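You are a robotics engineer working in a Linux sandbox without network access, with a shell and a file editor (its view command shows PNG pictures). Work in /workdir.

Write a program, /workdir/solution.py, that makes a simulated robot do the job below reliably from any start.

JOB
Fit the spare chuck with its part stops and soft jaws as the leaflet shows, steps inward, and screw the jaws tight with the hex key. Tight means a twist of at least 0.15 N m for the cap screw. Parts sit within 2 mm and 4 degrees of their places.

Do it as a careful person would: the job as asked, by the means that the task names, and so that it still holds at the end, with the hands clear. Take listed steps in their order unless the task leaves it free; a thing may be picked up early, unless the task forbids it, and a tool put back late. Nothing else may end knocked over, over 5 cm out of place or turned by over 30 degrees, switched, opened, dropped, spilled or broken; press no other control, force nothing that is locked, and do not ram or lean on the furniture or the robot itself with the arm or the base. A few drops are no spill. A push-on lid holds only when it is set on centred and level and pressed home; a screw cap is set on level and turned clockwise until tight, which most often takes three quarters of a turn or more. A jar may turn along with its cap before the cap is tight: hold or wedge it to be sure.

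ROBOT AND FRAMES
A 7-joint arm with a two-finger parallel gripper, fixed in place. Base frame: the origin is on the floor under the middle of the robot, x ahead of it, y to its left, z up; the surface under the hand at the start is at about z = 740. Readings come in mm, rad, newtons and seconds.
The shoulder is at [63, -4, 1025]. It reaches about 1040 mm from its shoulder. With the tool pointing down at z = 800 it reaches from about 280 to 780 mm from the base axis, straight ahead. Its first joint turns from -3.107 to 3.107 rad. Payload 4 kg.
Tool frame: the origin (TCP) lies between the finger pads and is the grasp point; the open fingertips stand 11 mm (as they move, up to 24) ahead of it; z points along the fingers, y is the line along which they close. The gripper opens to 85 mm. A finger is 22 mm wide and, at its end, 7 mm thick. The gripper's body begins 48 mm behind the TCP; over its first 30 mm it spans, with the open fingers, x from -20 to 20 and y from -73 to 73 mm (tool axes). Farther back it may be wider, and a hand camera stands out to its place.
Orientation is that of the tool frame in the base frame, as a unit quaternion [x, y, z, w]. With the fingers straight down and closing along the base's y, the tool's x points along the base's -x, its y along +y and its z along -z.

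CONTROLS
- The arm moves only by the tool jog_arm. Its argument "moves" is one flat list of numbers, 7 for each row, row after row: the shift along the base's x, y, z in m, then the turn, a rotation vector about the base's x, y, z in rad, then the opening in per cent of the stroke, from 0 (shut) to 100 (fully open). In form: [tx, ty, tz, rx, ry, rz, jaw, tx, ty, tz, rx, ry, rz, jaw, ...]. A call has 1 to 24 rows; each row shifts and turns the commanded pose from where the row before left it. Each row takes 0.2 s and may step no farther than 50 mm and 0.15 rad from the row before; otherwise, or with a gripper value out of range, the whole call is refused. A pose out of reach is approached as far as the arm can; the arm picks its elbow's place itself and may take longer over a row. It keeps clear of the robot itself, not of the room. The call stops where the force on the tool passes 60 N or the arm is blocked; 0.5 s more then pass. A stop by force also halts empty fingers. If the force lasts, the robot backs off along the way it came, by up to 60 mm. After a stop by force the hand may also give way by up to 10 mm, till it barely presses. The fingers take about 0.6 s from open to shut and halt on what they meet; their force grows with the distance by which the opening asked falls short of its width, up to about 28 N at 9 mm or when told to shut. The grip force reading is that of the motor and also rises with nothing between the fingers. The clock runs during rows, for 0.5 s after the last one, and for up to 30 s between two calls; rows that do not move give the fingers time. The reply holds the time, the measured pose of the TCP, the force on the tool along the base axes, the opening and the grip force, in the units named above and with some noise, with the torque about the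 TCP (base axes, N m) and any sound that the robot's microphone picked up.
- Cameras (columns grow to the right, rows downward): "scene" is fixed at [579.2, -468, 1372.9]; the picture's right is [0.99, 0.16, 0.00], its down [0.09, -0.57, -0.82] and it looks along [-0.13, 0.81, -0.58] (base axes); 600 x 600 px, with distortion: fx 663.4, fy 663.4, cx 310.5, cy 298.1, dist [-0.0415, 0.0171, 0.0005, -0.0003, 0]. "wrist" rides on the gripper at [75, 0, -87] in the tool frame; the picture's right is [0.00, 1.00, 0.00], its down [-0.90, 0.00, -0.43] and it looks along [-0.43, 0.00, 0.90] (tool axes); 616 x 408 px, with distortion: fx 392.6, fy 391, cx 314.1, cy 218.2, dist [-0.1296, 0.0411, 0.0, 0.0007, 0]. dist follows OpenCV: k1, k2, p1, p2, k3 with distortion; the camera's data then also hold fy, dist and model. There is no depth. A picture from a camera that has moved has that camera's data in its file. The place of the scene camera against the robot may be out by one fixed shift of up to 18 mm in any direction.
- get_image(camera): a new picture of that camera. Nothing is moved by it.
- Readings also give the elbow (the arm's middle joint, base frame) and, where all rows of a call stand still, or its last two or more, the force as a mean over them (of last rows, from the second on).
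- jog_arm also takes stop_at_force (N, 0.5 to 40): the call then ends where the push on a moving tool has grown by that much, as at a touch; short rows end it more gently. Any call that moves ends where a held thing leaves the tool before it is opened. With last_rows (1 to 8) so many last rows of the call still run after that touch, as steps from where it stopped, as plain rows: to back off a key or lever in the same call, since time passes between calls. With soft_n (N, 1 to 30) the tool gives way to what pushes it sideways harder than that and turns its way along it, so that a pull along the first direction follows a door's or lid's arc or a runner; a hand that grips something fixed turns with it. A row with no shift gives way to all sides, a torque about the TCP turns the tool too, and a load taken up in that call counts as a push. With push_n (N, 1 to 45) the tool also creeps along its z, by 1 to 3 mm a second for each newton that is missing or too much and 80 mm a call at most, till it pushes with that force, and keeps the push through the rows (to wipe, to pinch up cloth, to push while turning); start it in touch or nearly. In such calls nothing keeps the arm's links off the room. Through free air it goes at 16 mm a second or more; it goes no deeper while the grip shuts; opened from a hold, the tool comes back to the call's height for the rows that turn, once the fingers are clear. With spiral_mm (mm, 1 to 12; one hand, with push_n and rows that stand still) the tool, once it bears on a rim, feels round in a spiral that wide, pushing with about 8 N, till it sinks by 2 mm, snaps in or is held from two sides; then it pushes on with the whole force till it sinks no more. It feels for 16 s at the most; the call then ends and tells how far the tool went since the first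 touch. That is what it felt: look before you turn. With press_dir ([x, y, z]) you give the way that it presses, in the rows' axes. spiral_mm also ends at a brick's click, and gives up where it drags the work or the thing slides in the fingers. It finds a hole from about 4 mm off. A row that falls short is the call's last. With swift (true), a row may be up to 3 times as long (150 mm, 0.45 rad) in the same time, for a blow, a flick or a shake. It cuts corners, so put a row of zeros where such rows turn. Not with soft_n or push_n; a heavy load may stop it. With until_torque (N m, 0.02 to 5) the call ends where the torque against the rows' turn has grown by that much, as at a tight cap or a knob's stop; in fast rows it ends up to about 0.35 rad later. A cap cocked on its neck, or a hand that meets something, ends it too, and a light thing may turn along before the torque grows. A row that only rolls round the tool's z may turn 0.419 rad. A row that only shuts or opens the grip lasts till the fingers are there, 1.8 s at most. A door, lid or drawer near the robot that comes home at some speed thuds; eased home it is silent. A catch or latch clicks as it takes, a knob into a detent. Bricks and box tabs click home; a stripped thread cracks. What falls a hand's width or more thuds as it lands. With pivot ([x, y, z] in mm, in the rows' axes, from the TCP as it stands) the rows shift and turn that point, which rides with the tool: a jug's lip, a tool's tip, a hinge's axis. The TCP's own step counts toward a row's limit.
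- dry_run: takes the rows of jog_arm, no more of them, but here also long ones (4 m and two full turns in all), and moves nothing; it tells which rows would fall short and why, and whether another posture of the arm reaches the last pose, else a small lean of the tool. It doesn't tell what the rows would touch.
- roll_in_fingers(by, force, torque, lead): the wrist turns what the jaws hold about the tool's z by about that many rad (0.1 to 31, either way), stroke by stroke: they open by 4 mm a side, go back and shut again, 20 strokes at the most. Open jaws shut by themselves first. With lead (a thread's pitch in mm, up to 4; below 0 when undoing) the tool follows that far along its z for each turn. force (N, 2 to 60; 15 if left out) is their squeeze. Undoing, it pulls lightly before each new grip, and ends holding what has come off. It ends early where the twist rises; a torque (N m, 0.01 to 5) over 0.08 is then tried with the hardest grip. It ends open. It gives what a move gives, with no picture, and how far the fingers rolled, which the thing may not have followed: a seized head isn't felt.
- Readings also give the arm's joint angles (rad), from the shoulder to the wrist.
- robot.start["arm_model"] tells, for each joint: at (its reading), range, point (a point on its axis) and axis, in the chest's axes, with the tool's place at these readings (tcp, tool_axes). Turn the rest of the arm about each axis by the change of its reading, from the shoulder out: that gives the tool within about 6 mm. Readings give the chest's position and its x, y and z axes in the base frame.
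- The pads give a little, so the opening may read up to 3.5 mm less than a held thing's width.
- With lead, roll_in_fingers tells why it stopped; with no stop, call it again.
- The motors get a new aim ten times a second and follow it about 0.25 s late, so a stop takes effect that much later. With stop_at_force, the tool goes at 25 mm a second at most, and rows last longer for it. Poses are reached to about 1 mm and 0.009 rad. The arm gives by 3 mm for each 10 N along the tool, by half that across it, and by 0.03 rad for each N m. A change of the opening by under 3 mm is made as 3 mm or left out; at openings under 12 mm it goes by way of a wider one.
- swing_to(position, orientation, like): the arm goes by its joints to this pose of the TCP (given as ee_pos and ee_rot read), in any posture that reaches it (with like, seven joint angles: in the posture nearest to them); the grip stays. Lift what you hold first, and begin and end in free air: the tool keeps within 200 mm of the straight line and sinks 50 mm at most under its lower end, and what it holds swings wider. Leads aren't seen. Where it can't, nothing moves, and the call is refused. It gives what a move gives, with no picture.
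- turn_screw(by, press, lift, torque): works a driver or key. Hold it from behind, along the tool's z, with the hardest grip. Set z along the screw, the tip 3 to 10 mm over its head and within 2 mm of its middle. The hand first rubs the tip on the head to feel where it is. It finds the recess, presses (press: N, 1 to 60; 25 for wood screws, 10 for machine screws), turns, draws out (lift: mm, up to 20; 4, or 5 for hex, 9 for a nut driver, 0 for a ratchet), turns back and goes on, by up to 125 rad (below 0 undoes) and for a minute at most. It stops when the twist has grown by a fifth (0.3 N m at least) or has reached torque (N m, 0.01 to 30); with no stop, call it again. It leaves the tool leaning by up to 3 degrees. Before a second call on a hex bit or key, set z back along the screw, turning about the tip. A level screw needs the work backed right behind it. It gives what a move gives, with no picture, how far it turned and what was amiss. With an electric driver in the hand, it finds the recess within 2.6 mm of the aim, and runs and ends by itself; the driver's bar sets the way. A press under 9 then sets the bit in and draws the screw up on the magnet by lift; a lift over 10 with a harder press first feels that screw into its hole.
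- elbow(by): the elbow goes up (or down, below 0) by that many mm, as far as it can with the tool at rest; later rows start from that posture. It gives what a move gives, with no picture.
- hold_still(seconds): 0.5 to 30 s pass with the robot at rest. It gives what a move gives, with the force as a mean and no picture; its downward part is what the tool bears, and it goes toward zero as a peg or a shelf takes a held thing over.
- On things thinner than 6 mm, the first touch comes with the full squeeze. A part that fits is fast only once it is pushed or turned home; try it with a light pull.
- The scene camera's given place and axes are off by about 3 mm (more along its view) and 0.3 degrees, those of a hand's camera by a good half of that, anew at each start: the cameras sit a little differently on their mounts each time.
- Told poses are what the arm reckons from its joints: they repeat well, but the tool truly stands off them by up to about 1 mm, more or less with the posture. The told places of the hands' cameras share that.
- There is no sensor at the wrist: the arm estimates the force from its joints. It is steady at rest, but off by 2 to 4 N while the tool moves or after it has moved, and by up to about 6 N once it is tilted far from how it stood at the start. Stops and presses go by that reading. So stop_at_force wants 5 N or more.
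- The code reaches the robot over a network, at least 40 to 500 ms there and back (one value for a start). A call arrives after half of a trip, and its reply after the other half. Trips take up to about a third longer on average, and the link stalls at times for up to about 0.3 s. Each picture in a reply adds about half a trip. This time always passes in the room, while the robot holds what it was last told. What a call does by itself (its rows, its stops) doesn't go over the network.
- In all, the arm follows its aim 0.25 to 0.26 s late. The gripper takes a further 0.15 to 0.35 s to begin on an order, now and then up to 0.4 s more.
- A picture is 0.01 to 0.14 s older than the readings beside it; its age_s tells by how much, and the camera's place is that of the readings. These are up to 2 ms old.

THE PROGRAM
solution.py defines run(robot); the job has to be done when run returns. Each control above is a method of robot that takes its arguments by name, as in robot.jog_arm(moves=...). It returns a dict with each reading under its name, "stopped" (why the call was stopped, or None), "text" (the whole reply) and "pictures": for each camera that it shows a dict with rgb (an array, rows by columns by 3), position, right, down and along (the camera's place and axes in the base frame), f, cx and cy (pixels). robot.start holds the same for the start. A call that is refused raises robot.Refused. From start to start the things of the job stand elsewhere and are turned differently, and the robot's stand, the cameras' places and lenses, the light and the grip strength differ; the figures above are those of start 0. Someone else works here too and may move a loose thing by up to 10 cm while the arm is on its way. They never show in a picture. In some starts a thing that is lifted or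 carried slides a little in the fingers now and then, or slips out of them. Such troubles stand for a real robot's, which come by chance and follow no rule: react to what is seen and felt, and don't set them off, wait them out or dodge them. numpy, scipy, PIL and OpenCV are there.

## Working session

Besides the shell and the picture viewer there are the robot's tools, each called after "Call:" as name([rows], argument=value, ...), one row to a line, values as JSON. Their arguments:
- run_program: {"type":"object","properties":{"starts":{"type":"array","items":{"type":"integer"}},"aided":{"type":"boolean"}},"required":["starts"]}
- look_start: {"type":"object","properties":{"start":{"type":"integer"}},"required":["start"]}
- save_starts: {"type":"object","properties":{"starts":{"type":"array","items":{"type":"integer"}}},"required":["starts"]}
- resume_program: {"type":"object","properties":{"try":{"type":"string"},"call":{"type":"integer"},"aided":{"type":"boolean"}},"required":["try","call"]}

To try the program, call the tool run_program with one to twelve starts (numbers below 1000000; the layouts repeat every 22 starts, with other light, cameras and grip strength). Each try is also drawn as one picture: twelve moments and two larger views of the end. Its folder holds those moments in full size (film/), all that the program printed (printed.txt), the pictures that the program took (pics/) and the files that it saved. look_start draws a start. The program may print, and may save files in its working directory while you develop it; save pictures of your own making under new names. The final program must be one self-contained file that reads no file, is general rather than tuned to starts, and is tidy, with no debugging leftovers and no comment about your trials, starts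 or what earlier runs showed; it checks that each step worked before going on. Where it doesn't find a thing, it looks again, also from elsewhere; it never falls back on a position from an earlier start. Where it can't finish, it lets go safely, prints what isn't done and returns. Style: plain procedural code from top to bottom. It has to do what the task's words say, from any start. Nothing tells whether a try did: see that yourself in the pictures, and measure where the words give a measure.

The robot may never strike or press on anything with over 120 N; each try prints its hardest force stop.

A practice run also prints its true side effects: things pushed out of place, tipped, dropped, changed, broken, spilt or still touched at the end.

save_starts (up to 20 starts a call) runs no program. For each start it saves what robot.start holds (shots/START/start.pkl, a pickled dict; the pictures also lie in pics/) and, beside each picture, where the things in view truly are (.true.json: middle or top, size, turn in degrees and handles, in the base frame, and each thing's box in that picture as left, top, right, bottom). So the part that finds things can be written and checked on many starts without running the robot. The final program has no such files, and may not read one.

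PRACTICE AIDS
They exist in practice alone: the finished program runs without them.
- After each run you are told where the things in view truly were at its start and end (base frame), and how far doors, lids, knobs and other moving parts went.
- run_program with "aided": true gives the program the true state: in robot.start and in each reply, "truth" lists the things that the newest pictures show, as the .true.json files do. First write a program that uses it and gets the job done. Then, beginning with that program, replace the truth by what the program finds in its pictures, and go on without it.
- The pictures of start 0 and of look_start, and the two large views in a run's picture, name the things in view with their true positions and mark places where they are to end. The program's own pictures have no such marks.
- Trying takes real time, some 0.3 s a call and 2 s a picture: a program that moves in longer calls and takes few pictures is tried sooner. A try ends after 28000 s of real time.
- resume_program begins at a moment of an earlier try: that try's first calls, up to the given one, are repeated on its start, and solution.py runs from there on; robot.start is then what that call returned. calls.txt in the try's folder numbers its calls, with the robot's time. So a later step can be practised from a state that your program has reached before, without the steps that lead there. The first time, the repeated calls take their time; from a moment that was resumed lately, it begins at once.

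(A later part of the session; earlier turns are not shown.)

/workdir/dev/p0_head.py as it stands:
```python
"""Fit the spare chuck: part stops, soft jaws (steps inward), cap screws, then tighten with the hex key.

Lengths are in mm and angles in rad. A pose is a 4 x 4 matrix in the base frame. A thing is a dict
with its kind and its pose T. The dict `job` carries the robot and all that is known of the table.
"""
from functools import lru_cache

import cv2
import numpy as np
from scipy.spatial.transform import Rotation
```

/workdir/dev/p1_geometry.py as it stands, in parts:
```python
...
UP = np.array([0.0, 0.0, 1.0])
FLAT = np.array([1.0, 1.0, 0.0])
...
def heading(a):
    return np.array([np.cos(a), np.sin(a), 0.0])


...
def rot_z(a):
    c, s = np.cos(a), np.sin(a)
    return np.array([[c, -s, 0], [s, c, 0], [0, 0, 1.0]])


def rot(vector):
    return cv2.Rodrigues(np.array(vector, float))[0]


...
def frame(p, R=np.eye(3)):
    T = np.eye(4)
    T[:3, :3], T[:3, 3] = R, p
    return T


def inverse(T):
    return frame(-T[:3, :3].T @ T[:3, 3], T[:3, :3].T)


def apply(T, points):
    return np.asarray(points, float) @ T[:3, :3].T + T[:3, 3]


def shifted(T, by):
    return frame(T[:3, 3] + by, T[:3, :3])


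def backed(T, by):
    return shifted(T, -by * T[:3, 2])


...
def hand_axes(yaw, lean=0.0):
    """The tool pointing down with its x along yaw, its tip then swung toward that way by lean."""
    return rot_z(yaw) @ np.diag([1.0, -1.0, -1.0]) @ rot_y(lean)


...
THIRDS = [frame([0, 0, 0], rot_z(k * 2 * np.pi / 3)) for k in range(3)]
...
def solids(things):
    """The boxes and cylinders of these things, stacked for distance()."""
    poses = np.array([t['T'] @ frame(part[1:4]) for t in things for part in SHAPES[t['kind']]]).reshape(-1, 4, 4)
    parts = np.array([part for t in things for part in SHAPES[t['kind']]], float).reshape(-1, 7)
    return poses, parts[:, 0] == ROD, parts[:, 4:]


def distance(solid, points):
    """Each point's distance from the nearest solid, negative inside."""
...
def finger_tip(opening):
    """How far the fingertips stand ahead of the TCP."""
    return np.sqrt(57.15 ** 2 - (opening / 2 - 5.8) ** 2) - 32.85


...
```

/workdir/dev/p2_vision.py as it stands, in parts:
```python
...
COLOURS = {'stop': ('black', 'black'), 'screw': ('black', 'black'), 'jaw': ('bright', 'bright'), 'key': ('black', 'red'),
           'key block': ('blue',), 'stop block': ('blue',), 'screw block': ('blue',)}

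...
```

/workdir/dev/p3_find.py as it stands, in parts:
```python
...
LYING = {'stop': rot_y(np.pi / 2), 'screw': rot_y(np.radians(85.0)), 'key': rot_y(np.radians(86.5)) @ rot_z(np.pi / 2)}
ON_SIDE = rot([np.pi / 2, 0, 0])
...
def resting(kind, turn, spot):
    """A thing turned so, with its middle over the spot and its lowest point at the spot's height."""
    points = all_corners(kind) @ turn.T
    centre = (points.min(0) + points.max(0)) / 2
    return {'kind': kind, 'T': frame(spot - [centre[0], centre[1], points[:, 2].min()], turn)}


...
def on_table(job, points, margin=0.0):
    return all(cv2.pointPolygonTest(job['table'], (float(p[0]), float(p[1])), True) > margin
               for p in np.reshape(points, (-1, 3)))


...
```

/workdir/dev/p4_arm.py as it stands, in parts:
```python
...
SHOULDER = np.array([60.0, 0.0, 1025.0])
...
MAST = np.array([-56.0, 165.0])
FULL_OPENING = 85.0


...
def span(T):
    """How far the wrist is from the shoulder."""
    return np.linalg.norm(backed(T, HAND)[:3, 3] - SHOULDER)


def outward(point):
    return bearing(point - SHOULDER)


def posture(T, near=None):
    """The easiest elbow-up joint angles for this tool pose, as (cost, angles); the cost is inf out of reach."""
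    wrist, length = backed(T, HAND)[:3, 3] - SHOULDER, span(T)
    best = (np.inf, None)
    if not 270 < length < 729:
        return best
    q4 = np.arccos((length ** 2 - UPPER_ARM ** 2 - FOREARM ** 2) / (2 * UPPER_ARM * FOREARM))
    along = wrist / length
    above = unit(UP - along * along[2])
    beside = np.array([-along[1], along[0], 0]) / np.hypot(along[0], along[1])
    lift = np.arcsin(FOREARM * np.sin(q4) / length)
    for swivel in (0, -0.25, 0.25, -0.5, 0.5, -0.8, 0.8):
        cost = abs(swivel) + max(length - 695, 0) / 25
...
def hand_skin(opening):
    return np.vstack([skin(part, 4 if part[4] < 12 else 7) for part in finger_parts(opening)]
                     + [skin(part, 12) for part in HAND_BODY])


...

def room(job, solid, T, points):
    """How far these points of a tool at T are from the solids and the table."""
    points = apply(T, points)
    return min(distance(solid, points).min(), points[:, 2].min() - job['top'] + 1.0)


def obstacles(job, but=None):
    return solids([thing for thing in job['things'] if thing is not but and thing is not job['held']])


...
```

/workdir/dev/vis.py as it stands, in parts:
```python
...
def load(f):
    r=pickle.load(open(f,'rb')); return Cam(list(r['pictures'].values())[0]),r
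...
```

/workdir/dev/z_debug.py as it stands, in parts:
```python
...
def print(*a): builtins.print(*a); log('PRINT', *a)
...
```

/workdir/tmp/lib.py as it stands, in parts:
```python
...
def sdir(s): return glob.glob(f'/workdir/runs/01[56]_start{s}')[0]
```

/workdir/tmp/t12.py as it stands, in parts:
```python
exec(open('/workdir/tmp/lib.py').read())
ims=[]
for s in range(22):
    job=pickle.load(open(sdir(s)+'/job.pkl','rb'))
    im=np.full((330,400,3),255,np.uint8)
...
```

View /workdir/tmp/b.png

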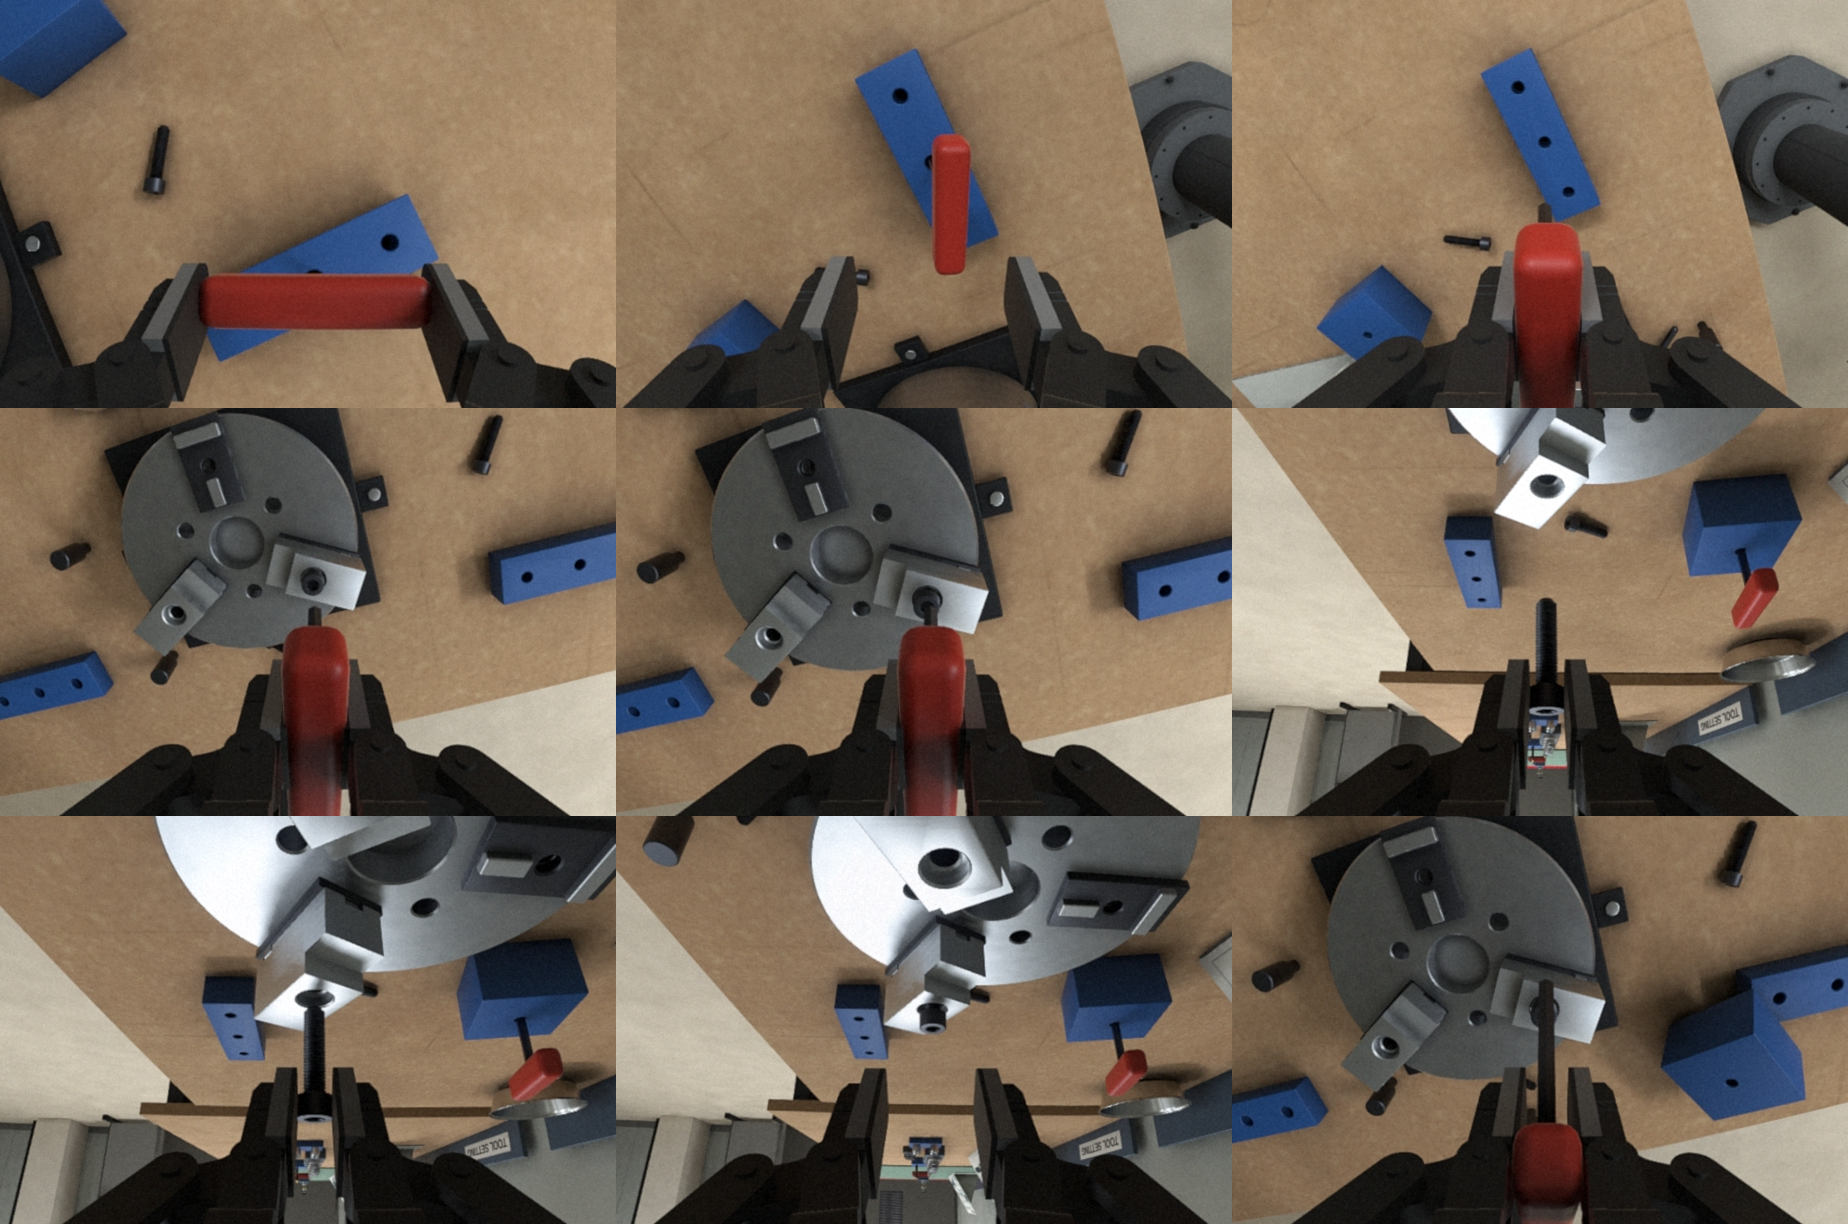

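```bash
cd /workdir && tail -32 runs/013_start22/calls.txt | cut -c1-160; cat dev/base.py; tail -25 runs/013_start22/solution.py
```

```text
81 138.0 s jog_arm
82 139.2 s jog_arm
83 139.3 s get_image
84 139.5 s get_image
85 141.0 s jog_arm
86 147.9 s swing_to
87 148.0 s get_image
88 149.9 s jog_arm
89 151.6 s jog_arm
90 151.7 s get_image
91 153.4 s jog_arm
92 153.6 s get_image
93 154.9 s jog_arm
94 155.1 s get_image
95 155.2 s get_image
96 160.1 s swing_to
97 160.3 s get_image
98 161.3 s jog_arm
99 161.5 s get_image
100 161.7 s get_image
101 224.4 s turn_screw
102 224.6 s get_image
103 224.8 s get_image
104 225.0 s get_image
105 267.9 s turn_screw
106 268.1 s get_image
107 268.3 s get_image
108 271.0 s jog_arm
109 271.1 s get_image
110 271.4 s get_image
111 271.6 s get_image
112 271.8 s get_image
import numpy as np, cv2, time, pickle, os
from scipy.spatial.transform import Rotation as Rot
S={}
def pose():
    r=S['last']; return np.array(r['ee_pos'],float), Rot.from_quat(r['ee_rot']).as_matrix()
def call(name,**k):
    r=getattr(S['robot'],name)(**k)
    if 'ee_pos' in r: S['last']=r
    return r
def down(yaw):
    "tool z down, tool x along yaw"
    x=np.array([np.cos(yaw),np.sin(yaw),0]); z=np.array([0,0,-1.]); return np.c_[x,np.cross(z,x),z]
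def rows_to(p0,R0,p,R,jaw,step=45,ang=0.14):
    d=np.array(p)-p0; rv=Rot.from_matrix(R@R0.T).as_rotvec()
    n=int(max(1,np.ceil(np.linalg.norm(d)/step),np.ceil(np.linalg.norm(rv)/ang)))
    return [list(d/n/1000)+list(rv/n)+[jaw] for _ in range(n)]
def move(p,R=None,jaw=None,step=45,ang=0.14,**k):
    p0,R0=pose()
    if R is None: R=R0
    if jaw is not None: S['jaw']=jaw
    rows=rows_to(p0,R0,p,R,S['jaw'],step,ang)
    for i in range(0,len(rows),24):
        r=call('jog_arm',moves=[float(v) for row in rows[i:i+24] for v in row],**k)
        if r['stopped']: print('STOPPED',r['stopped']); break
    p1,R1=pose()
    print('move',np.round(p,1),'err',np.round(p1-p,2),np.round(Rot.from_matrix(R1@R.T).as_rotvec(),4),'F',r['force'],'w',r['gripper_width'],'q',r['joint angles'],'t',r['t'])
    return r
def swing(p,R,like=None):
    k=dict(position=[float(v) for v in p],orientation=[float(v) for v in Rot.from_matrix(R).as_quat()])
    if like is not None: k['like']=[float(v) for v in like]
    r=call('swing_to',**k)
    p1,R1=pose()
    print('swing',np.round(p,1),'err',np.round(p1-p,2),np.round(Rot.from_matrix(R1@R.T).as_rotvec(),4),'F',r['force'],'q',r['joint angles'],'t',r['t'],r['stopped'])
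    return r
def snap(name,cam='wrist'):
    r=call('get_image',camera=cam)
    pickle.dump(r,open(name+'.pkl','wb'))
    return r
CAMP=np.array([75,0,-87.]); CAMA=np.array([-0.4311,0,0.9023])
def view(target,dist,yaw,tilt):
    "pose with the camera looking at target; tilt is the view's angle from straight down, toward -tool x"
    R=down(yaw)@Rot.from_rotvec([0,-(tilt-np.radians(25.54)),0]).as_matrix()
    c=np.array(target)-R@CAMA*dist
    return c-R@CAMP,R
STD=('t','ee_pos','ee_rot','force','torque','gripper_width','grip_force','joint angles','elbow','chest position','chest axes',"joints allow a turn about the tool's z of",'mean force')
def rep(tag,r):
    print(tag,r['ee_pos'],r['ee_rot'],'F',r['force'],'T',r['torque'],'w',r['gripper_width'],r['grip_force'],'t',r['t'],'|',r['stopped'],'|',{k:v for k,v in r.items() if k not in STD+('text','truth','pictures','stopped')})
def grip(w):
    S['jaw']=w/85*100
    r=call('jog_arm',moves=[0,0,0,0,0,0,S['jaw']]); rep('grip',r); return r
def tr(name,near,rad=30):
    for cam in ('scene','wrist'):
        r=call('get_image',camera=cam)
        for t in r['truth']:
            if t['name']==name and np.hypot(*(np.array(t['centre'])-near)[:2])<rad: print('   TRUE',t); return t
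def lean(yaw,t): return down(np.radians(yaw))@Rot.from_rotvec([0,np.radians(t),0]).as_matrix()
def run(robot):
    S['robot']=robot; S['last']=robot.start; S['jaw']=35
    call('hold_still',seconds=0.5)
    C=np.array([572.8,289.7,801]); a=np.radians(45.0+240); h=C+52.3*np.array([np.cos(a),np.sin(a),0])
    grip(85); R=lean(57,30); K=np.array([782,269.5,833.]); p=K-R[:,2]*8
    go(p-R[:,2]*80,R); snap('k0'); move(p,R,step=20); grip(0); snap('k1'); move(p+[0,0,55],R,step=10); tr('hex key',K,100); snap('k2')
    H=np.array([686.3,49,766]); R=lean(20,30); p=H+[0,0,87]-R[:,2]*8
    go(p+[0,0,40],R); move(p+[0,0,4],R); tr('hex key',H,100); snap('k3')
    r=move(p-[0,0,28],R,step=3,stop_at_force=6); rep('ins',r); tr('hex key',H,100)
    grip(85); p1,R1=pose(); move(p1-R[:,2]*70,R); t=tr('hex key',H,100); snap('k4')
    c=np.array(t['centre']); ky=np.radians(t['yaw']); ex=np.array([np.cos(ky),np.sin(ky),0])
    tilt=np.arctan(((c-H)@ex)/(c[2]-755)); print('tilt',np.degrees(tilt))
    R=down(ky)@Rot.from_rotvec([0,-tilt,0]).as_matrix(); print(R[:,2])
    tip=np.array([H[0],H[1],755])+R[:,2]*(755-t['foot_top_z'][0]); p=tip-R[:,2]*82
    grip(50); go(p-R[:,2]*90,R); snap('k5'); move(p,R,step=20); grip(0); snap('k6'); move(p-R[:,2]*40,R,step=10); tr('hex key',H,100)
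    move([H[0],H[1],970],down(ky)); snap('k7'); tr('hex key',H,100)
    go([h[0],h[1],970],down(np.radians(30))); snap('k8')
    move([h[0],h[1],848+6+82],down(np.radians(30))); snap('k9'); tr('hex key',h)
    for i in range(10):
        r=call('turn_screw',by=125,press=10,lift=5,torque=0.6); rep('turn',r); print(r['joint angles']); tr('cap screw',h); tr('hex key',h); snap(f't{i}')
        p1,R1=pose(); tip=p1+R1[:,2]*82; yaw=np.arctan2(R1[1,0],R1[0,0])
        if r['stopped']: print(r['text']); break
        move(tip+[0,0,82],down(yaw))
    r=call('turn_screw',by=125,press=10,lift=5,torque=1.0); rep('turn',r); print(r['text']); tr('cap screw',h); tr('hex key',h)
    p1,R1=pose(); move(p1+[0,0,50],step=5); snap('u0'); tr('cap screw',h); tr('hex key',h); tr('soft jaw',h)
```

```bash
cd /workdir && cat > dev/p6_plan.py <<'E'


# ---------------------------------------------------------------- choosing grips

STANDOFF, RISE = 70.0, 45.0
# Where each kind may be gripped: the heading of the tool's x on it, the point between the pads, its width, a cost.
GRIP_POINTS = {
    'stop': [(0, (0, 0, 31), 16, 0)],
    'screw': [(0, (0, 0, 39), 13, 0), (0, (0, 0, 22), 7.4, 3)],
    'jaw': [(k * np.pi, (2, 0, 19), 26, 0) for k in (0, 1)] + [(k * np.pi, (0, 0, 14), 56, 1.5) for k in (0.5, -0.5)],
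    'key': [(k * np.pi, (0, 0, 87), 16, 0) for k in (0, 1)] + [(k * np.pi, (0, 0, 87), 70, 0.5) for k in (0.5, -0.5)],
}
# Where that point may lie on the pads: along the tool's x, behind the fingertips, a cost.
PAD_SPOTS = [(0, 12, 0), (0, 5, 0.5), (7, 4, 0.7), (-7, 4, 0.7)]
# For each block: what it takes, the height of its holes' floors and their depth, and where they are.
HOLES = {'stop block': (['stop'], 9, 13, (-45.5, 0, 45.5)), 'screw block': (['screw', 'key'], 6, 20, (-45.5, 0, 45.5))}


def make_hold(yaw, point, width, cost, lean, x, back):
    tool = frame(point, hand_axes(yaw, lean)) @ frame([-x, 0, back - finger_tip(width)])
    return {'grip': inverse(tool), 'width': width, 'cost': cost}


@lru_cache(maxsize=None)
def holds(kind):
    """All ways to hold a thing of this kind. A hold's grip is the thing's pose in the tool frame."""
    every = [make_hold(yaw, point, width, cost + more, lean, x, back) for yaw, point, width, cost in GRIP_POINTS[kind]
             for lean in np.radians(np.arange(-135, 136, 15)) for x, back, more in PAD_SPOTS]
    return [hold for hold in every
            if distance(solids([{'kind': kind, 'T': hold['grip']}]), hand_skin(hold['width'] + 2)).min() > 0.5]


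def driving_holds():
    """The holds that have the key deep in the fingers with its shaft along the tool's z."""
    return [make_hold(yaw, (0, 0, 87), 16, 0, 0, 0, 29) for yaw in (0, np.pi)]


def tool_poses(kind, pose, hold):
    """The tool poses with level fingers that have this hold on a thing at that pose, each with a cost for its lean."""
    spins = np.arange(24 if kind in ('stop', 'screw') else 1) * np.pi / 12
    poses = [pose @ frame(0, rot_z(spin)) @ inverse(hold['grip']) for spin in spins]
    return [(3 * (1 + T[2, 2]) + 5 * abs(T[2, 1]), T) for T in poses if abs(T[2, 1]) < 0.3 and T[2, 2] < 0.2]


def best_stance(job, solid, poses, width, rise):
    """Of these tool poses, the best to come to along the fingers and to leave upward, or the other way round."""
    ranked = []
    for cost, T in poses:
        stations = (shifted(T, rise * UP), backed(T, STANDOFF), T)
        if all(span(station) < REACH for station in stations):
            ranked.append((cost + max(posture(station)[0] for station in stations), T))
    best = {'cost': np.inf}
    for cost, T in sorted(ranked, key=lambda option: option[0]):
        for extra in (14, 8):
            if cost + (14 - extra) / 20 >= best['cost']:
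                break
            checks = [(T, width), (T, width + extra), (backed(T, 20), width + extra), (backed(T, 45), width + extra),
                      (backed(T, STANDOFF), width + extra), (shifted(T, 15 * UP), width), (shifted(T, rise * UP), width)]
            gap = np.inf
            for pose, opening in checks:
                gap = min(gap, room(job, solid, pose, hand_skin(opening), 7.0)) if gap > 1.5 else gap
            total = cost + (14 - extra) / 20 + max(9 - gap, 0) ** 2 / 25
            if gap > 1.5 and total < best['cost']:
                best = {'cost': total, 'T': T, 'opening': width + extra}
    return best


def seat_pose(seat):
    """A seat is a place for a thing: on its anchor at a local pose, entered by sinking that deep."""
    return seat['anchor']['T'] @ seat['local']


def release_pose(seat):
    return shifted(seat_pose(seat), seat['drop'] * UP)


def plan_move(job, solid, part, seat, choices, memo):
    """The best of these holds for taking the part to the seat, with the stances at both ends."""
    ends = [(part['T'], max(RISE, part.get('sunk', 0) + 15))]
    ends += [] if seat is None else [(release_pose(seat), max(RISE, seat['depth'] + 15))]
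    ranked = []
    for hold in choices:
        poses = [tool_poses(part['kind'], pose, hold) for pose, _ in ends]
        if all(poses):
            ranked.append((hold['cost'] + sum(min(cost for cost, _ in some) for some in poses), hold, poses))
    best = {'cost': np.inf}
    for least, hold, poses in sorted(ranked, key=lambda option: option[0]):
        if least >= best['cost']:
            break
        cost, stances = hold['cost'], []
        for (pose, rise), some in zip(ends, poses):
            name = (pose.tobytes(), hold['grip'].tobytes())
            if cost < best['cost']:
                if name not in memo:
                    memo[name] = dict(best_stance(job, solid, some, hold['width'], rise), rise=rise)
                cost, stances = cost + memo[name]['cost'], stances + [memo[name]]
        if cost < best['cost']:
            best = {'cost': cost, 'part': part, 'seat': seat, 'hold': hold, 'take': stances[0], 'put': stances[-1]}
    return best


def free_spots(job, solid, near, count):
    """Bare spots of the table within easy reach, as near as may be to that point."""
    disc = np.array([r * heading(a) for r in (0, 30, 60) for a in np.arange(12) * np.pi / 6]) + 8 * UP
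    spots = [SHOULDER * FLAT + r * heading(a) + job['top'] * UP for r in range(380, 640, 30) for a in np.arange(-2, 2, 0.05)]
    spots = [(np.linalg.norm(p - near) / 20 + abs(np.linalg.norm((p - SHOULDER)[:2]) - 480) / 15 - distance(solid, p + disc).min(), p)
             for p in spots if on_table(job, p, 70)]
    chosen = []
    for _, p in sorted(spots, key=lambda spot: spot[0]):
        if len(chosen) < count and distance(solid, p + disc).min() > 0 and all(np.linalg.norm(p - q) > 100 for q in chosen):
            chosen.append(p)
    return chosen


def stopovers(job, solid, part):
    """Seats where a part can wait for a new grip: empty holes in the blocks, or bare table."""
    kind, seats = part['kind'], []
    yaws = np.arange(12) * np.pi / 6
    for block in job['things']:
        kinds, floor, depth, places = HOLES.get(block['kind'], ([], 0, 0, ()))
        for x in places if kind in kinds else ():
            hole = apply(block['T'], [x, 0, floor])
            if distance(solid, (hole + (depth + 10) * UP)[None])[0] > 8 and np.linalg.norm(hole - part['T'][:3, 3]) > 20:
                lean = rot(-0.05 * np.cross(UP, heading(outward(hole)))) if kind == 'key' else np.eye(3)
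                seats += [{'anchor': block, 'local': inverse(block['T']) @ frame(hole, lean @ rot_z(yaw)), 'depth': depth, 'drop': 0}
                          for yaw in (yaws if kind == 'key' else [0])]
    turns = {'jaw': [np.eye(3)] + [ON_SIDE] * int(part['T'][2, 2] < -0.5), 'screw': [LYING['screw']]}.get(kind, [])
    for spot in free_spots(job, solid, part['T'][:3, 3], 2) if turns else []:
        seats += [{'anchor': {'kind': 'table', 'T': np.eye(4)}, 'local': resting(kind, rot_z(yaw) @ turn, spot)['T'], 'depth': 0, 'drop': 0}
                  for turn in turns for yaw in yaws]
    return seats


def plan_stopover(job, solid, part, seat, choices):
    """The best move to a stopover from which the part can go on to the seat in one of these holds."""
    best, memo = {'cost': np.inf}, {}
    for stopover in stopovers(job, solid, part):
        move = plan_move(job, solid, part, stopover, holds(part['kind']), memo)
        if move['cost'] < best['cost']:
            waiting = {'kind': part['kind'], 'T': seat_pose(stopover), 'sunk': stopover['depth']}
            move['cost'] += min(plan_move(job, solid, waiting, seat, choices, memo)['cost'], 30 - 10 * waiting['T'][2, 2])
            best = min(best, move, key=lambda m: m['cost'])
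    return best


def plan_next(job, parts, seats, choices):
    """The next move toward having one of the parts on each of the seats."""
    memo, solid = {}, [obstacles(job, part) for part in parts]
    moves = [[plan_move(job, others, part, seat, choices, memo) for seat in seats] for part, others in zip(parts, solid)]
    costs = np.minimum([[move['cost'] for move in row] for row in moves], 12)
    pairs = sorted(zip(*linear_sum_assignment(costs)), key=lambda pair: costs[pair])
    i, k = pairs[0]
    if costs[i, k] < 6:
        return moves[i][k]
    detour = plan_stopover(job, solid[i], parts[i], seats[k], choices)
    move = moves[i][k] if moves[i][k]['cost'] < detour['cost'] + 2 else detour
    if move['cost'] == np.inf:
        raise RuntimeError(f"no way to grip the {parts[i]['kind']}")
    return move
E
python - <<'E'
import re
p='/workdir/dev/p4_arm.py'; s=open(p).read()
s=s.replace("FULL_OPENING = 85.0\n","REACH, FULL_OPENING = 729.0, 85.0\n").replace("270 < length < 729","270 < length < REACH")
s=s.replace('''def room(job, solid, T, points):
    """How far these points of a tool at T are from the solids and the table."""
    points = apply(T, points)
    return min(distance(solid, points).min(), points[:, 2].min() - job['top'] + 1.0)''','''def room(job, solid, T, points, boldness=1.0):
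    """How far these points of a tool at T are from the solids, or from the table, which counts as boldness lower."""
    points = apply(T, points)
    height = points[:, 2].min() - job['top']
    return min(distance(solid, points).min(), height + boldness if height > 0.3 else 0.0)''')
open(p,'w').write(s)
p='/workdir/dev/p0_head.py'; s=open(p).read()
s=s.replace("from scipy.spatial","from scipy.optimize import linear_sum_assignment\nfrom scipy.spatial")
open(p,'w').write(s)
E
cat > tmp/t13.py <<'E'
exec(open('/workdir/tmp/lib.py').read())
SEATS={'stop':(-35.06,-13,13,0),'jaw':(52.3,6,3.5,0),'screw':(52.3,3,33,8)}
def desc(m):
    g=m['hold']['grip']; o=f"{m['part']['kind']:5s} r{np.linalg.norm((m['part']['T'][:3,3]-SHOULDER)[:2]):.0f} cost {m['cost']:.1f} w{m['hold']['width']} hc{m['hold']['cost']}"
    for e in ('take','put'):
        T=m[e]['T']; o+=f" | {e} c{m[e]['cost']:.1f} lean {np.degrees(np.arccos(-T[2,2])):.0f} open {m[e]['opening']} span {span(T):.0f}"
    return o+' -> '+(m['seat']['anchor']['kind'] if m['seat'] else 'hand')
for s in map(int,sys.argv[1:]):
    job=pickle.load(open(sdir(s)+'/job.pkl','rb')); t0=time.process_time(); print('start',s)
    job['things'].append({'kind':'wall','T':job['chuck']['T']@frame([260,0,-61])})
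    for kind,(r,z,depth,drop) in SEATS.items():
        seats=[{'anchor':job['chuck'],'local':th@frame([r,0,z]),'depth':depth,'drop':drop} for th in THIRDS]
        parts=[t for t in job['things'] if t['kind']==kind]
        for _ in range(6):
            if not seats: break
            try: m=plan_next(job,parts,seats,holds(kind))
            except RuntimeError as e: print('  FAIL',e); break
            print('  ',desc(m)); m['part']['T']=seat_pose(m['seat']); m['part']['sunk']=m['seat']['depth']
            if m['seat']['anchor'] is job['chuck']:
                seats=[x for x in seats if x is not m['seat']]; parts=[x for x in parts if x is not m['part']]
    key=[t for t in job['things'] if t['kind']=='key'][0]; key['sunk']=40
    home={'anchor':{'kind':'key block','T':np.eye(4)},'local':key['T'].copy(),'depth':40,'drop':0}
    for _ in range(3):
        try: m=plan_next(job,[key],[None],driving_holds())
        except RuntimeError as e: print('  FAIL',e); break
        print('  ',desc(m))
        if m['seat'] is None: break
        key['T']=seat_pose(m['seat']); key['sunk']=20
    print('   cpu',round(time.process_time()-t0,1))
E
(python tmp/t13.py 0 1 2 3 4 5 6 7 8 9 10 > tmp/o1.txt 2>&1 &  python tmp/t13.py 11 12 13 14 15 16 17 18 19 20 21 > tmp/o2.txt 2>&1; wait); cat tmp/o1.txt tmp/o2.txt | grep -v -E "cost [01]\.|cost 2\.[0-7]"
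```

```text
Still running in the background as job /tmp/bash_jobs.1000/5f982ac80dcc (pid 8894).
```

```bash
cd /workdir && cat tmp/o1.txt tmp/o2.txt | head -50; ps aux | grep t13 | head; uptime
```

```text
start 0
   stop  r475 cost 0.5 w16 hc0.5 | take c0.0 lean 0 open 30 span 481 | put c0.0 lean 0 open 30 span 626 -> chuck
   stop  r440 cost 0.5 w16 hc0.5 | take c0.0 lean 0 open 30 span 446 | put c0.0 lean 0 open 30 span 611 -> chuck
   stop  r590 cost 0.5 w16 hc0.5 | take c0.0 lean 0 open 30 span 595 | put c0.0 lean 0 open 30 span 568 -> chuck
   jaw   r407 cost 0.5 w26 hc0.5 | take c0.0 lean 0 open 40 span 414 | put c0.0 lean 0 open 40 span 654 -> chuck
   jaw   r620 cost 0.5 w26 hc0.5 | take c0.0 lean 0 open 40 span 624 | put c0.0 lean 0 open 40 span 566 -> chuck
   jaw   r702 cost 1.3 w26 hc0.5 | take c0.7 lean 15 open 40 span 701 | put c0.1 lean 15 open 40 span 582 -> chuck
   screw r701 cost 3.9 w13 hc0.7 | take c0.2 lean 5 open 27 span 686 | put c3.0 lean 90 open 27 span 664 -> chuck
   screw r532 cost 3.9 w13 hc0.7 | take c0.2 lean 5 open 27 span 520 | put c3.0 lean 90 open 27 span 341 -> chuck
  FAIL no way to grip the screw
   key   r770 cost 1.4 w16 hc0 | take c0.7 lean 29 open 30 span 691 | put c0.6 lean 33 open 30 span 476 -> screw block
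   key   r627 cost 0.1 w16 hc0 | take c0.1 lean 3 open 30 span 618 | put c0.1 lean 3 open 30 span 618 -> hand
   cpu 54.8
start 1
   stop  r637 cost 0.5 w16 hc0.5 | take c0.0 lean 0 open 30 span 641 | put c0.0 lean 0 open 30 span 666 -> chuck
   stop  r588 cost 0.5 w16 hc0.5 | take c0.0 lean 0 open 30 span 593 | put c0.0 lean 0 open 30 span 643 -> chuck
   stop  r396 cost 0.7 w16 hc0.5 | take c0.1 lean 15 open 30 span 417 | put c0.1 lean 15 open 30 span 655 -> chuck
   jaw   r468 cost 0.5 w26 hc0.5 | take c0.0 lean 0 open 40 span 470 | put c0.0 lean 0 open 40 span 622 -> chuck
   jaw   r487 cost 0.6 w26 hc0.5 | take c0.0 lean 0 open 40 span 493 | put c0.1 lean 0 open 40 span 681 -> chuck
   jaw   r607 cost 0.7 w26 hc0 | take c0.1 lean 15 open 40 span 625 | put c0.6 lean 15 open 40 span 646 -> chuck
   screw r521 cost 3.7 w13 hc0.7 | take c0.0 lean 5 open 27 span 532 | put c3.0 lean 90 open 27 span 392 -> chuck
   screw r683 cost 3.7 w13 hc0.7 | take c0.0 lean 5 open 27 span 680 | put c3.0 lean 90 open 27 span 682 -> chuck
   screw r610 cost 3.7 w13 hc0.7 | take c0.0 lean 5 open 27 span 596 | put c3.0 lean 90 open 27 span 590 -> chuck
   key   r926 cost 23.2 w16 hc0 | take c1.5 lean 59 open 30 span 685 | put c1.7 lean 63 open 30 span 465 -> screw block
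   key   r747 cost 20.7 w16 hc0 | take c0.2 lean 18 open 30 span 655 | put c0.5 lean 18 open 30 span 693 -> screw block
   key   r784 cost 20.7 w16 hc0 | take c0.5 lean 18 open 30 span 693 | put c0.2 lean 18 open 30 span 655 -> screw block
   cpu 39.9
start 2
   stop  r667 cost 0.5 w16 hc0.5 | take c0.0 lean 0 open 30 span 671 | put c0.0 lean 0 open 30 span 602 -> chuck
   stop  r661 cost 0.5 w16 hc0.5 | take c0.0 lean 0 open 30 span 665 | put c0.0 lean 0 open 30 span 548 -> chuck
   stop  r729 cost 0.7 w16 hc0.5 | take c0.1 lean 15 open 30 span 648 | put c0.1 lean 15 open 30 span 641 -> chuck
   jaw   r487 cost 0.5 w26 hc0.5 | take c0.0 lean 0 open 40 span 489 | put c0.0 lean 0 open 40 span 563 -> chuck
   jaw   r604 cost 0.5 w26 hc0.5 | take c0.0 lean 0 open 40 span 610 | put c0.0 lean 0 open 40 span 556 -> chuck
   jaw   r444 cost 0.7 w26 hc0.7 | take c0.0 lean 0 open 40 span 447 | put c0.0 lean 0 open 40 span 630 -> chuck
   screw r606 cost 0.7 w13 hc0.7 | take c0.0 lean 0 open 27 span 615 | put c0.0 lean 0 open 27 span 634 -> chuck
   screw r618 cost 4.0 w13 hc0.7 | take c0.3 lean 5 open 21 span 616 | put c3.0 lean 90 open 27 span 346 -> chuck
   screw r721 cost 5.3 w13 hc0.7 | take c1.0 lean 5 open 27 span 706 | put c3.6 lean 90 open 27 span 316 -> chuck
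   key   r700 cost 1.0 w16 hc0 | take c1.0 lean 1 open 30 span 704 | put c1.0 lean 1 open 30 span 704 -> hand
   cpu 46.7
start 3
   stop  r483 cost 0.5 w16 hc0.5 | take c0.0 lean 0 open 30 span 488 | put c0.0 lean 0 open 30 span 507 -> chuck
   stop  r680 cost 0.5 w16 hc0.5 | take c0.0 lean 0 open 30 span 684 | put c0.0 lean 0 open 30 span 563 -> chuck
   stop  r775 cost 0.9 w16 hc0.5 | take c0.2 lean 15 open 30 span 693 | put c0.1 lean 15 open 30 span 589 -> chuck
   jaw   r406 cost 0.5 w26 hc0.5 | take c0.0 lean 0 open 40 span 409 | put c0.0 lean 0 open 40 span 509 -> chuck
   jaw   r672 cost 0.5 w26 hc0.5 | take c0.0 lean 0 open 40 span 675 | put c0.0 lean 0 open 40 span 594 -> chuck
   jaw   r621 cost 0.5 w26 hc0.5 | take c0.0 lean 0 open 40 span 622 | put c0.0 lean 0 open 40 span 526 -> chuck
   screw r519 cost 5.0 w13 hc0.7 | take c0.0 lean 5 open 27 span 538 | put c4.3 lean 90 open 27 span 591 -> chuck
   screw r416 cost 5.2 w13 hc0.7 | take c0.0 lean 5 open 27 span 403 | put c4.5 lean 90 open 27 span 560 -> chuck
   screw r521 cost 6.0 w13 hc0.5 | take c0.7 lean 5 open 21 span 514 | put c4.8 lean 90 open 21 span 326 -> chuck
   key   r644 cost 0.1 w16 hc0 | take c0.1 lean 2 open 30 span 656 | put c0.1 lean 2 open 30 span 656 -> hand
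agent     9046  0.0  0.0   4320  2664 ?        S    00:19   0:00 grep t13
 00:19:32 up  1:36,  0 users,  load average: 1.41, 1.78, 2.32
```

```bash
cd /workdir && cat > tmp/t14.py <<'E'
exec(open('/workdir/tmp/lib.py').read())
job=pickle.load(open(sdir(0)+'/job.pkl','rb'))
part=[t for t in job['things'] if t['kind']=='screw'][2]; solid=obstacles(job,part)
print(part['T'], apply(part['T'],[0,0,39]), job['top'])
for h in holds('screw'):
    g=h['grip']; a=np.degrees(np.arctan2(-g[0,2],-g[2,2]))
    if h['width']==13 and 0<=a<=91:
        ps=tool_poses('screw',part['T'],h)
        t=time.process_time(); b=best_stance(job,solid,ps,13,45); t=time.process_time()-t
        print(round(a),apply(g,[0,0,39]),[(round(c,1),round(apply(T,hand_skin(13))[:,2].min()-job['top'],1),round(posture(T)[0],1)) for c,T in ps],b['cost'],round(t,3))
print(len(hand_skin(27)))
E
OMP_NUM_THREADS=1 python tmp/t14.py
```

```text
[[  0.01  -1.     0.07 486.91]
 [  0.09   0.07   0.99 191.34]
 [ -1.     0.     0.09 743.77]
 [  0.     0.     0.     1.  ]] [489.68 230.09 747.17] 740.0871954567185
90 [ 0.   0.  12.3] [(np.float64(1.4), np.float64(-9.1), np.float64(0.5)), (np.float64(0.0), np.float64(-5.8), 0.0), (np.float64(1.4), np.float64(-9.1), 0.0)] inf 0.024
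90 [ 0.   0.  19.3] [(np.float64(1.4), np.float64(-2.3), np.float64(0.5)), (np.float64(0.0), np.float64(1.1), 0.0), (np.float64(1.4), np.float64(-2.3), 0.0)] inf 0.022
90 [ 7.   0.  20.3] [(np.float64(1.4), np.float64(-0.7), np.float64(0.5)), (np.float64(0.0), np.float64(2.8), 0.0), (np.float64(1.4), np.float64(-0.7), 0.0)] inf 0.024
90 [-7.   0.  20.3] [(np.float64(1.4), np.float64(-2.0), np.float64(0.5)), (np.float64(0.0), np.float64(1.5), 0.0), (np.float64(1.4), np.float64(-2.0), 0.0)] inf 0.021
75 [ 0.   0.  12.3] [(np.float64(1.4), np.float64(-9.8), 0.2), (np.float64(0.0), np.float64(-6.6), 0.0), (np.float64(1.4), np.float64(-9.8), 0.0)] inf 0.025
75 [ 0.   0.  19.3] [(np.float64(1.4), np.float64(-3.1), 0.2), (np.float64(0.0), np.float64(0.3), 0.0), (np.float64(1.4), np.float64(-3.1), 0.0)] inf 0.025
75 [ 7.   0.  20.3] [(np.float64(1.4), np.float64(-3.3), 0.2), (np.float64(0.0), np.float64(0.0), 0.0), (np.float64(1.4), np.float64(-3.3), 0.0)] inf 0.026
75 [-7.   0.  20.3] [(np.float64(1.4), np.float64(-1.0), 0.2), (np.float64(0.0), np.float64(2.5), 0.0), (np.float64(1.4), np.float64(-1.0), 0.0)] inf 0.025
60 [ 0.   0.  12.3] [(np.float64(1.7), np.float64(-11.5), np.float64(0.5)), (np.float64(0.3), np.float64(-8.4), np.float64(0.1)), (np.float64(1.7), np.float64(-11.5), 0.0)] inf 0.034
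60 [ 0.   0.  19.3] [(np.float64(1.7), np.float64(-5.4), np.float64(0.5)), (np.float64(0.3), np.float64(-2.1), np.float64(0.1)), (np.float64(1.7), np.float64(-5.4), 0.0)] inf 0.03
60 [ 7.   0.  20.3] [(np.float64(1.7), np.float64(-7.4), np.float64(0.5)), (np.float64(0.3), np.float64(-4.1), np.float64(0.1)), (np.float64(1.7), np.float64(-7.4), 0.0)] inf 0.031
60 [-7.   0.  20.3] [(np.float64(1.7), np.float64(-1.7), np.float64(0.5)), (np.float64(0.3), np.float64(1.8), np.float64(0.1)), (np.float64(1.7), np.float64(-1.7), 0.0)] inf 0.029
45 [ 0.   0.  12.3] [(np.float64(2.1), np.float64(-12.3), np.float64(0.7)), (np.float64(0.7), np.float64(-9.2), np.float64(0.2)), (np.float64(2.1), np.float64(-12.3), 0.0)] inf 0.032
45 [ 0.   0.  19.3] [(np.float64(2.1), np.float64(-7.1), np.float64(0.7)), (np.float64(0.7), np.float64(-3.8), np.float64(0.2)), (np.float64(2.1), np.float64(-7.1), 0.0)] inf 0.031
45 [ 7.   0.  20.3] [(np.float64(2.1), np.float64(-10.7), np.float64(0.7)), (np.float64(0.7), np.float64(-7.5), np.float64(0.2)), (np.float64(2.1), np.float64(-10.7), 0.0)] inf 0.031
45 [-7.   0.  20.3] [(np.float64(2.1), np.float64(-2.0), np.float64(0.7)), (np.float64(0.7), np.float64(1.4), np.float64(0.2)), (np.float64(2.1), np.float64(-2.0), 0.0)] inf 0.031
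30 [ 0.   0.  12.3] [(np.float64(2.6), np.float64(-11.9), np.float64(0.8)), (np.float64(1.3), np.float64(-8.8), np.float64(0.2)), (np.float64(2.6), np.float64(-11.9), np.float64(0.2))] inf 0.011
30 [ 0.   0.  19.3] [(np.float64(2.6), np.float64(-8.0), np.float64(0.8)), (np.float64(1.3), np.float64(-4.8), np.float64(0.2)), (np.float64(2.6), np.float64(-8.0), np.float64(0.6))] inf 0.011
30 [ 7.   0.  20.3] [(np.float64(2.6), np.float64(-13.0), np.float64(0.8)), (np.float64(1.3), np.float64(-10.0), np.float64(0.2)), (np.float64(2.6), np.float64(-13.0), np.float64(0.8))] inf 0.011
30 [-7.   0.  20.3] [(np.float64(2.6), np.float64(-1.9), np.float64(0.8)), (np.float64(1.3), np.float64(1.5), np.float64(0.2)), (np.float64(2.6), np.float64(-1.9), np.float64(0.6))] inf 0.011
15 [-0.   0.  12.3] [(np.float64(3.5), np.float64(-114.1), inf), (np.float64(4.8), np.float64(-119.2), inf), (np.float64(3.3), np.float64(-21.8), np.float64(1.2)), (np.float64(2.0), np.float64(-18.0), inf), (np.float64(3.3), np.float64(-21.8), inf), (np.float64(4.8), np.float64(-119.2), inf)] inf 0.0
15 [-0.   0.  19.3] [(np.float64(3.5), np.float64(-115.4), inf), (np.float64(4.8), np.float64(-120.3), inf), (np.float64(3.3), np.float64(-19.4), inf), (np.float64(2.0), np.float64(-15.6), inf), (np.float64(3.3), np.float64(-19.4), inf), (np.float64(4.8), np.float64(-120.3), inf)] inf 0.0
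15 [ 7.   0.  20.3] [(np.float64(3.5), np.float64(-108.6), inf), (np.float64(4.8), np.float64(-113.8), inf), (np.float64(3.3), np.float64(-25.4), inf), (np.float64(2.0), np.float64(-21.8), inf), (np.float64(3.3), np.float64(-25.4), inf), (np.float64(4.8), np.float64(-113.8), inf)] inf 0.0
15 [-7.   0.  20.3] [(np.float64(3.5), np.float64(-122.4), inf), (np.float64(4.8), np.float64(-127.2), inf), (np.float64(3.3), np.float64(-12.7), np.float64(1.4)), (np.float64(2.0), np.float64(-8.7), inf), (np.float64(3.3), np.float64(-12.7), inf), (np.float64(4.8), np.float64(-127.2), inf)] inf 0.0
0 [ 0.   0.  12.3] [(np.float64(2.7), np.float64(-85.9), inf), (np.float64(4.0), np.float64(-86.9), inf), (np.float64(4.0), np.float64(-45.4), inf), (np.float64(2.7), np.float64(-42.4), inf), (np.float64(4.0), np.float64(-45.4), inf), (np.float64(4.0), np.float64(-86.9), inf)] inf 0.0
0 [ 0.   0.  19.3] [(np.float64(2.7), np.float64(-85.3), inf), (np.float64(4.0), np.float64(-86.3), inf), (np.float64(4.0), np.float64(-44.8), inf), (np.float64(2.7), np.float64(-41.8), inf), (np.float64(4.0), np.float64(-44.8), inf), (np.float64(4.0), np.float64(-86.3), inf)] inf 0.0
0 [ 7.   0.  20.3] [(np.float64(2.7), np.float64(-78.3), inf), (np.float64(4.0), np.float64(-79.4), inf), (np.float64(4.0), np.float64(-51.4), inf), (np.float64(2.7), np.float64(-48.7), inf), (np.float64(4.0), np.float64(-51.4), inf), (np.float64(4.0), np.float64(-79.4), inf)] inf 0.0
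0 [-7.   0.  20.3] [(np.float64(2.7), np.float64(-92.2), inf), (np.float64(4.0), np.float64(-92.9), inf), (np.float64(4.0), np.float64(-38.0), inf), (np.float64(2.7), np.float64(-34.8), inf), (np.float64(4.0), np.float64(-38.0), inf), (np.float64(4.0), np.float64(-92.9), inf)] inf 0.0
2970
```

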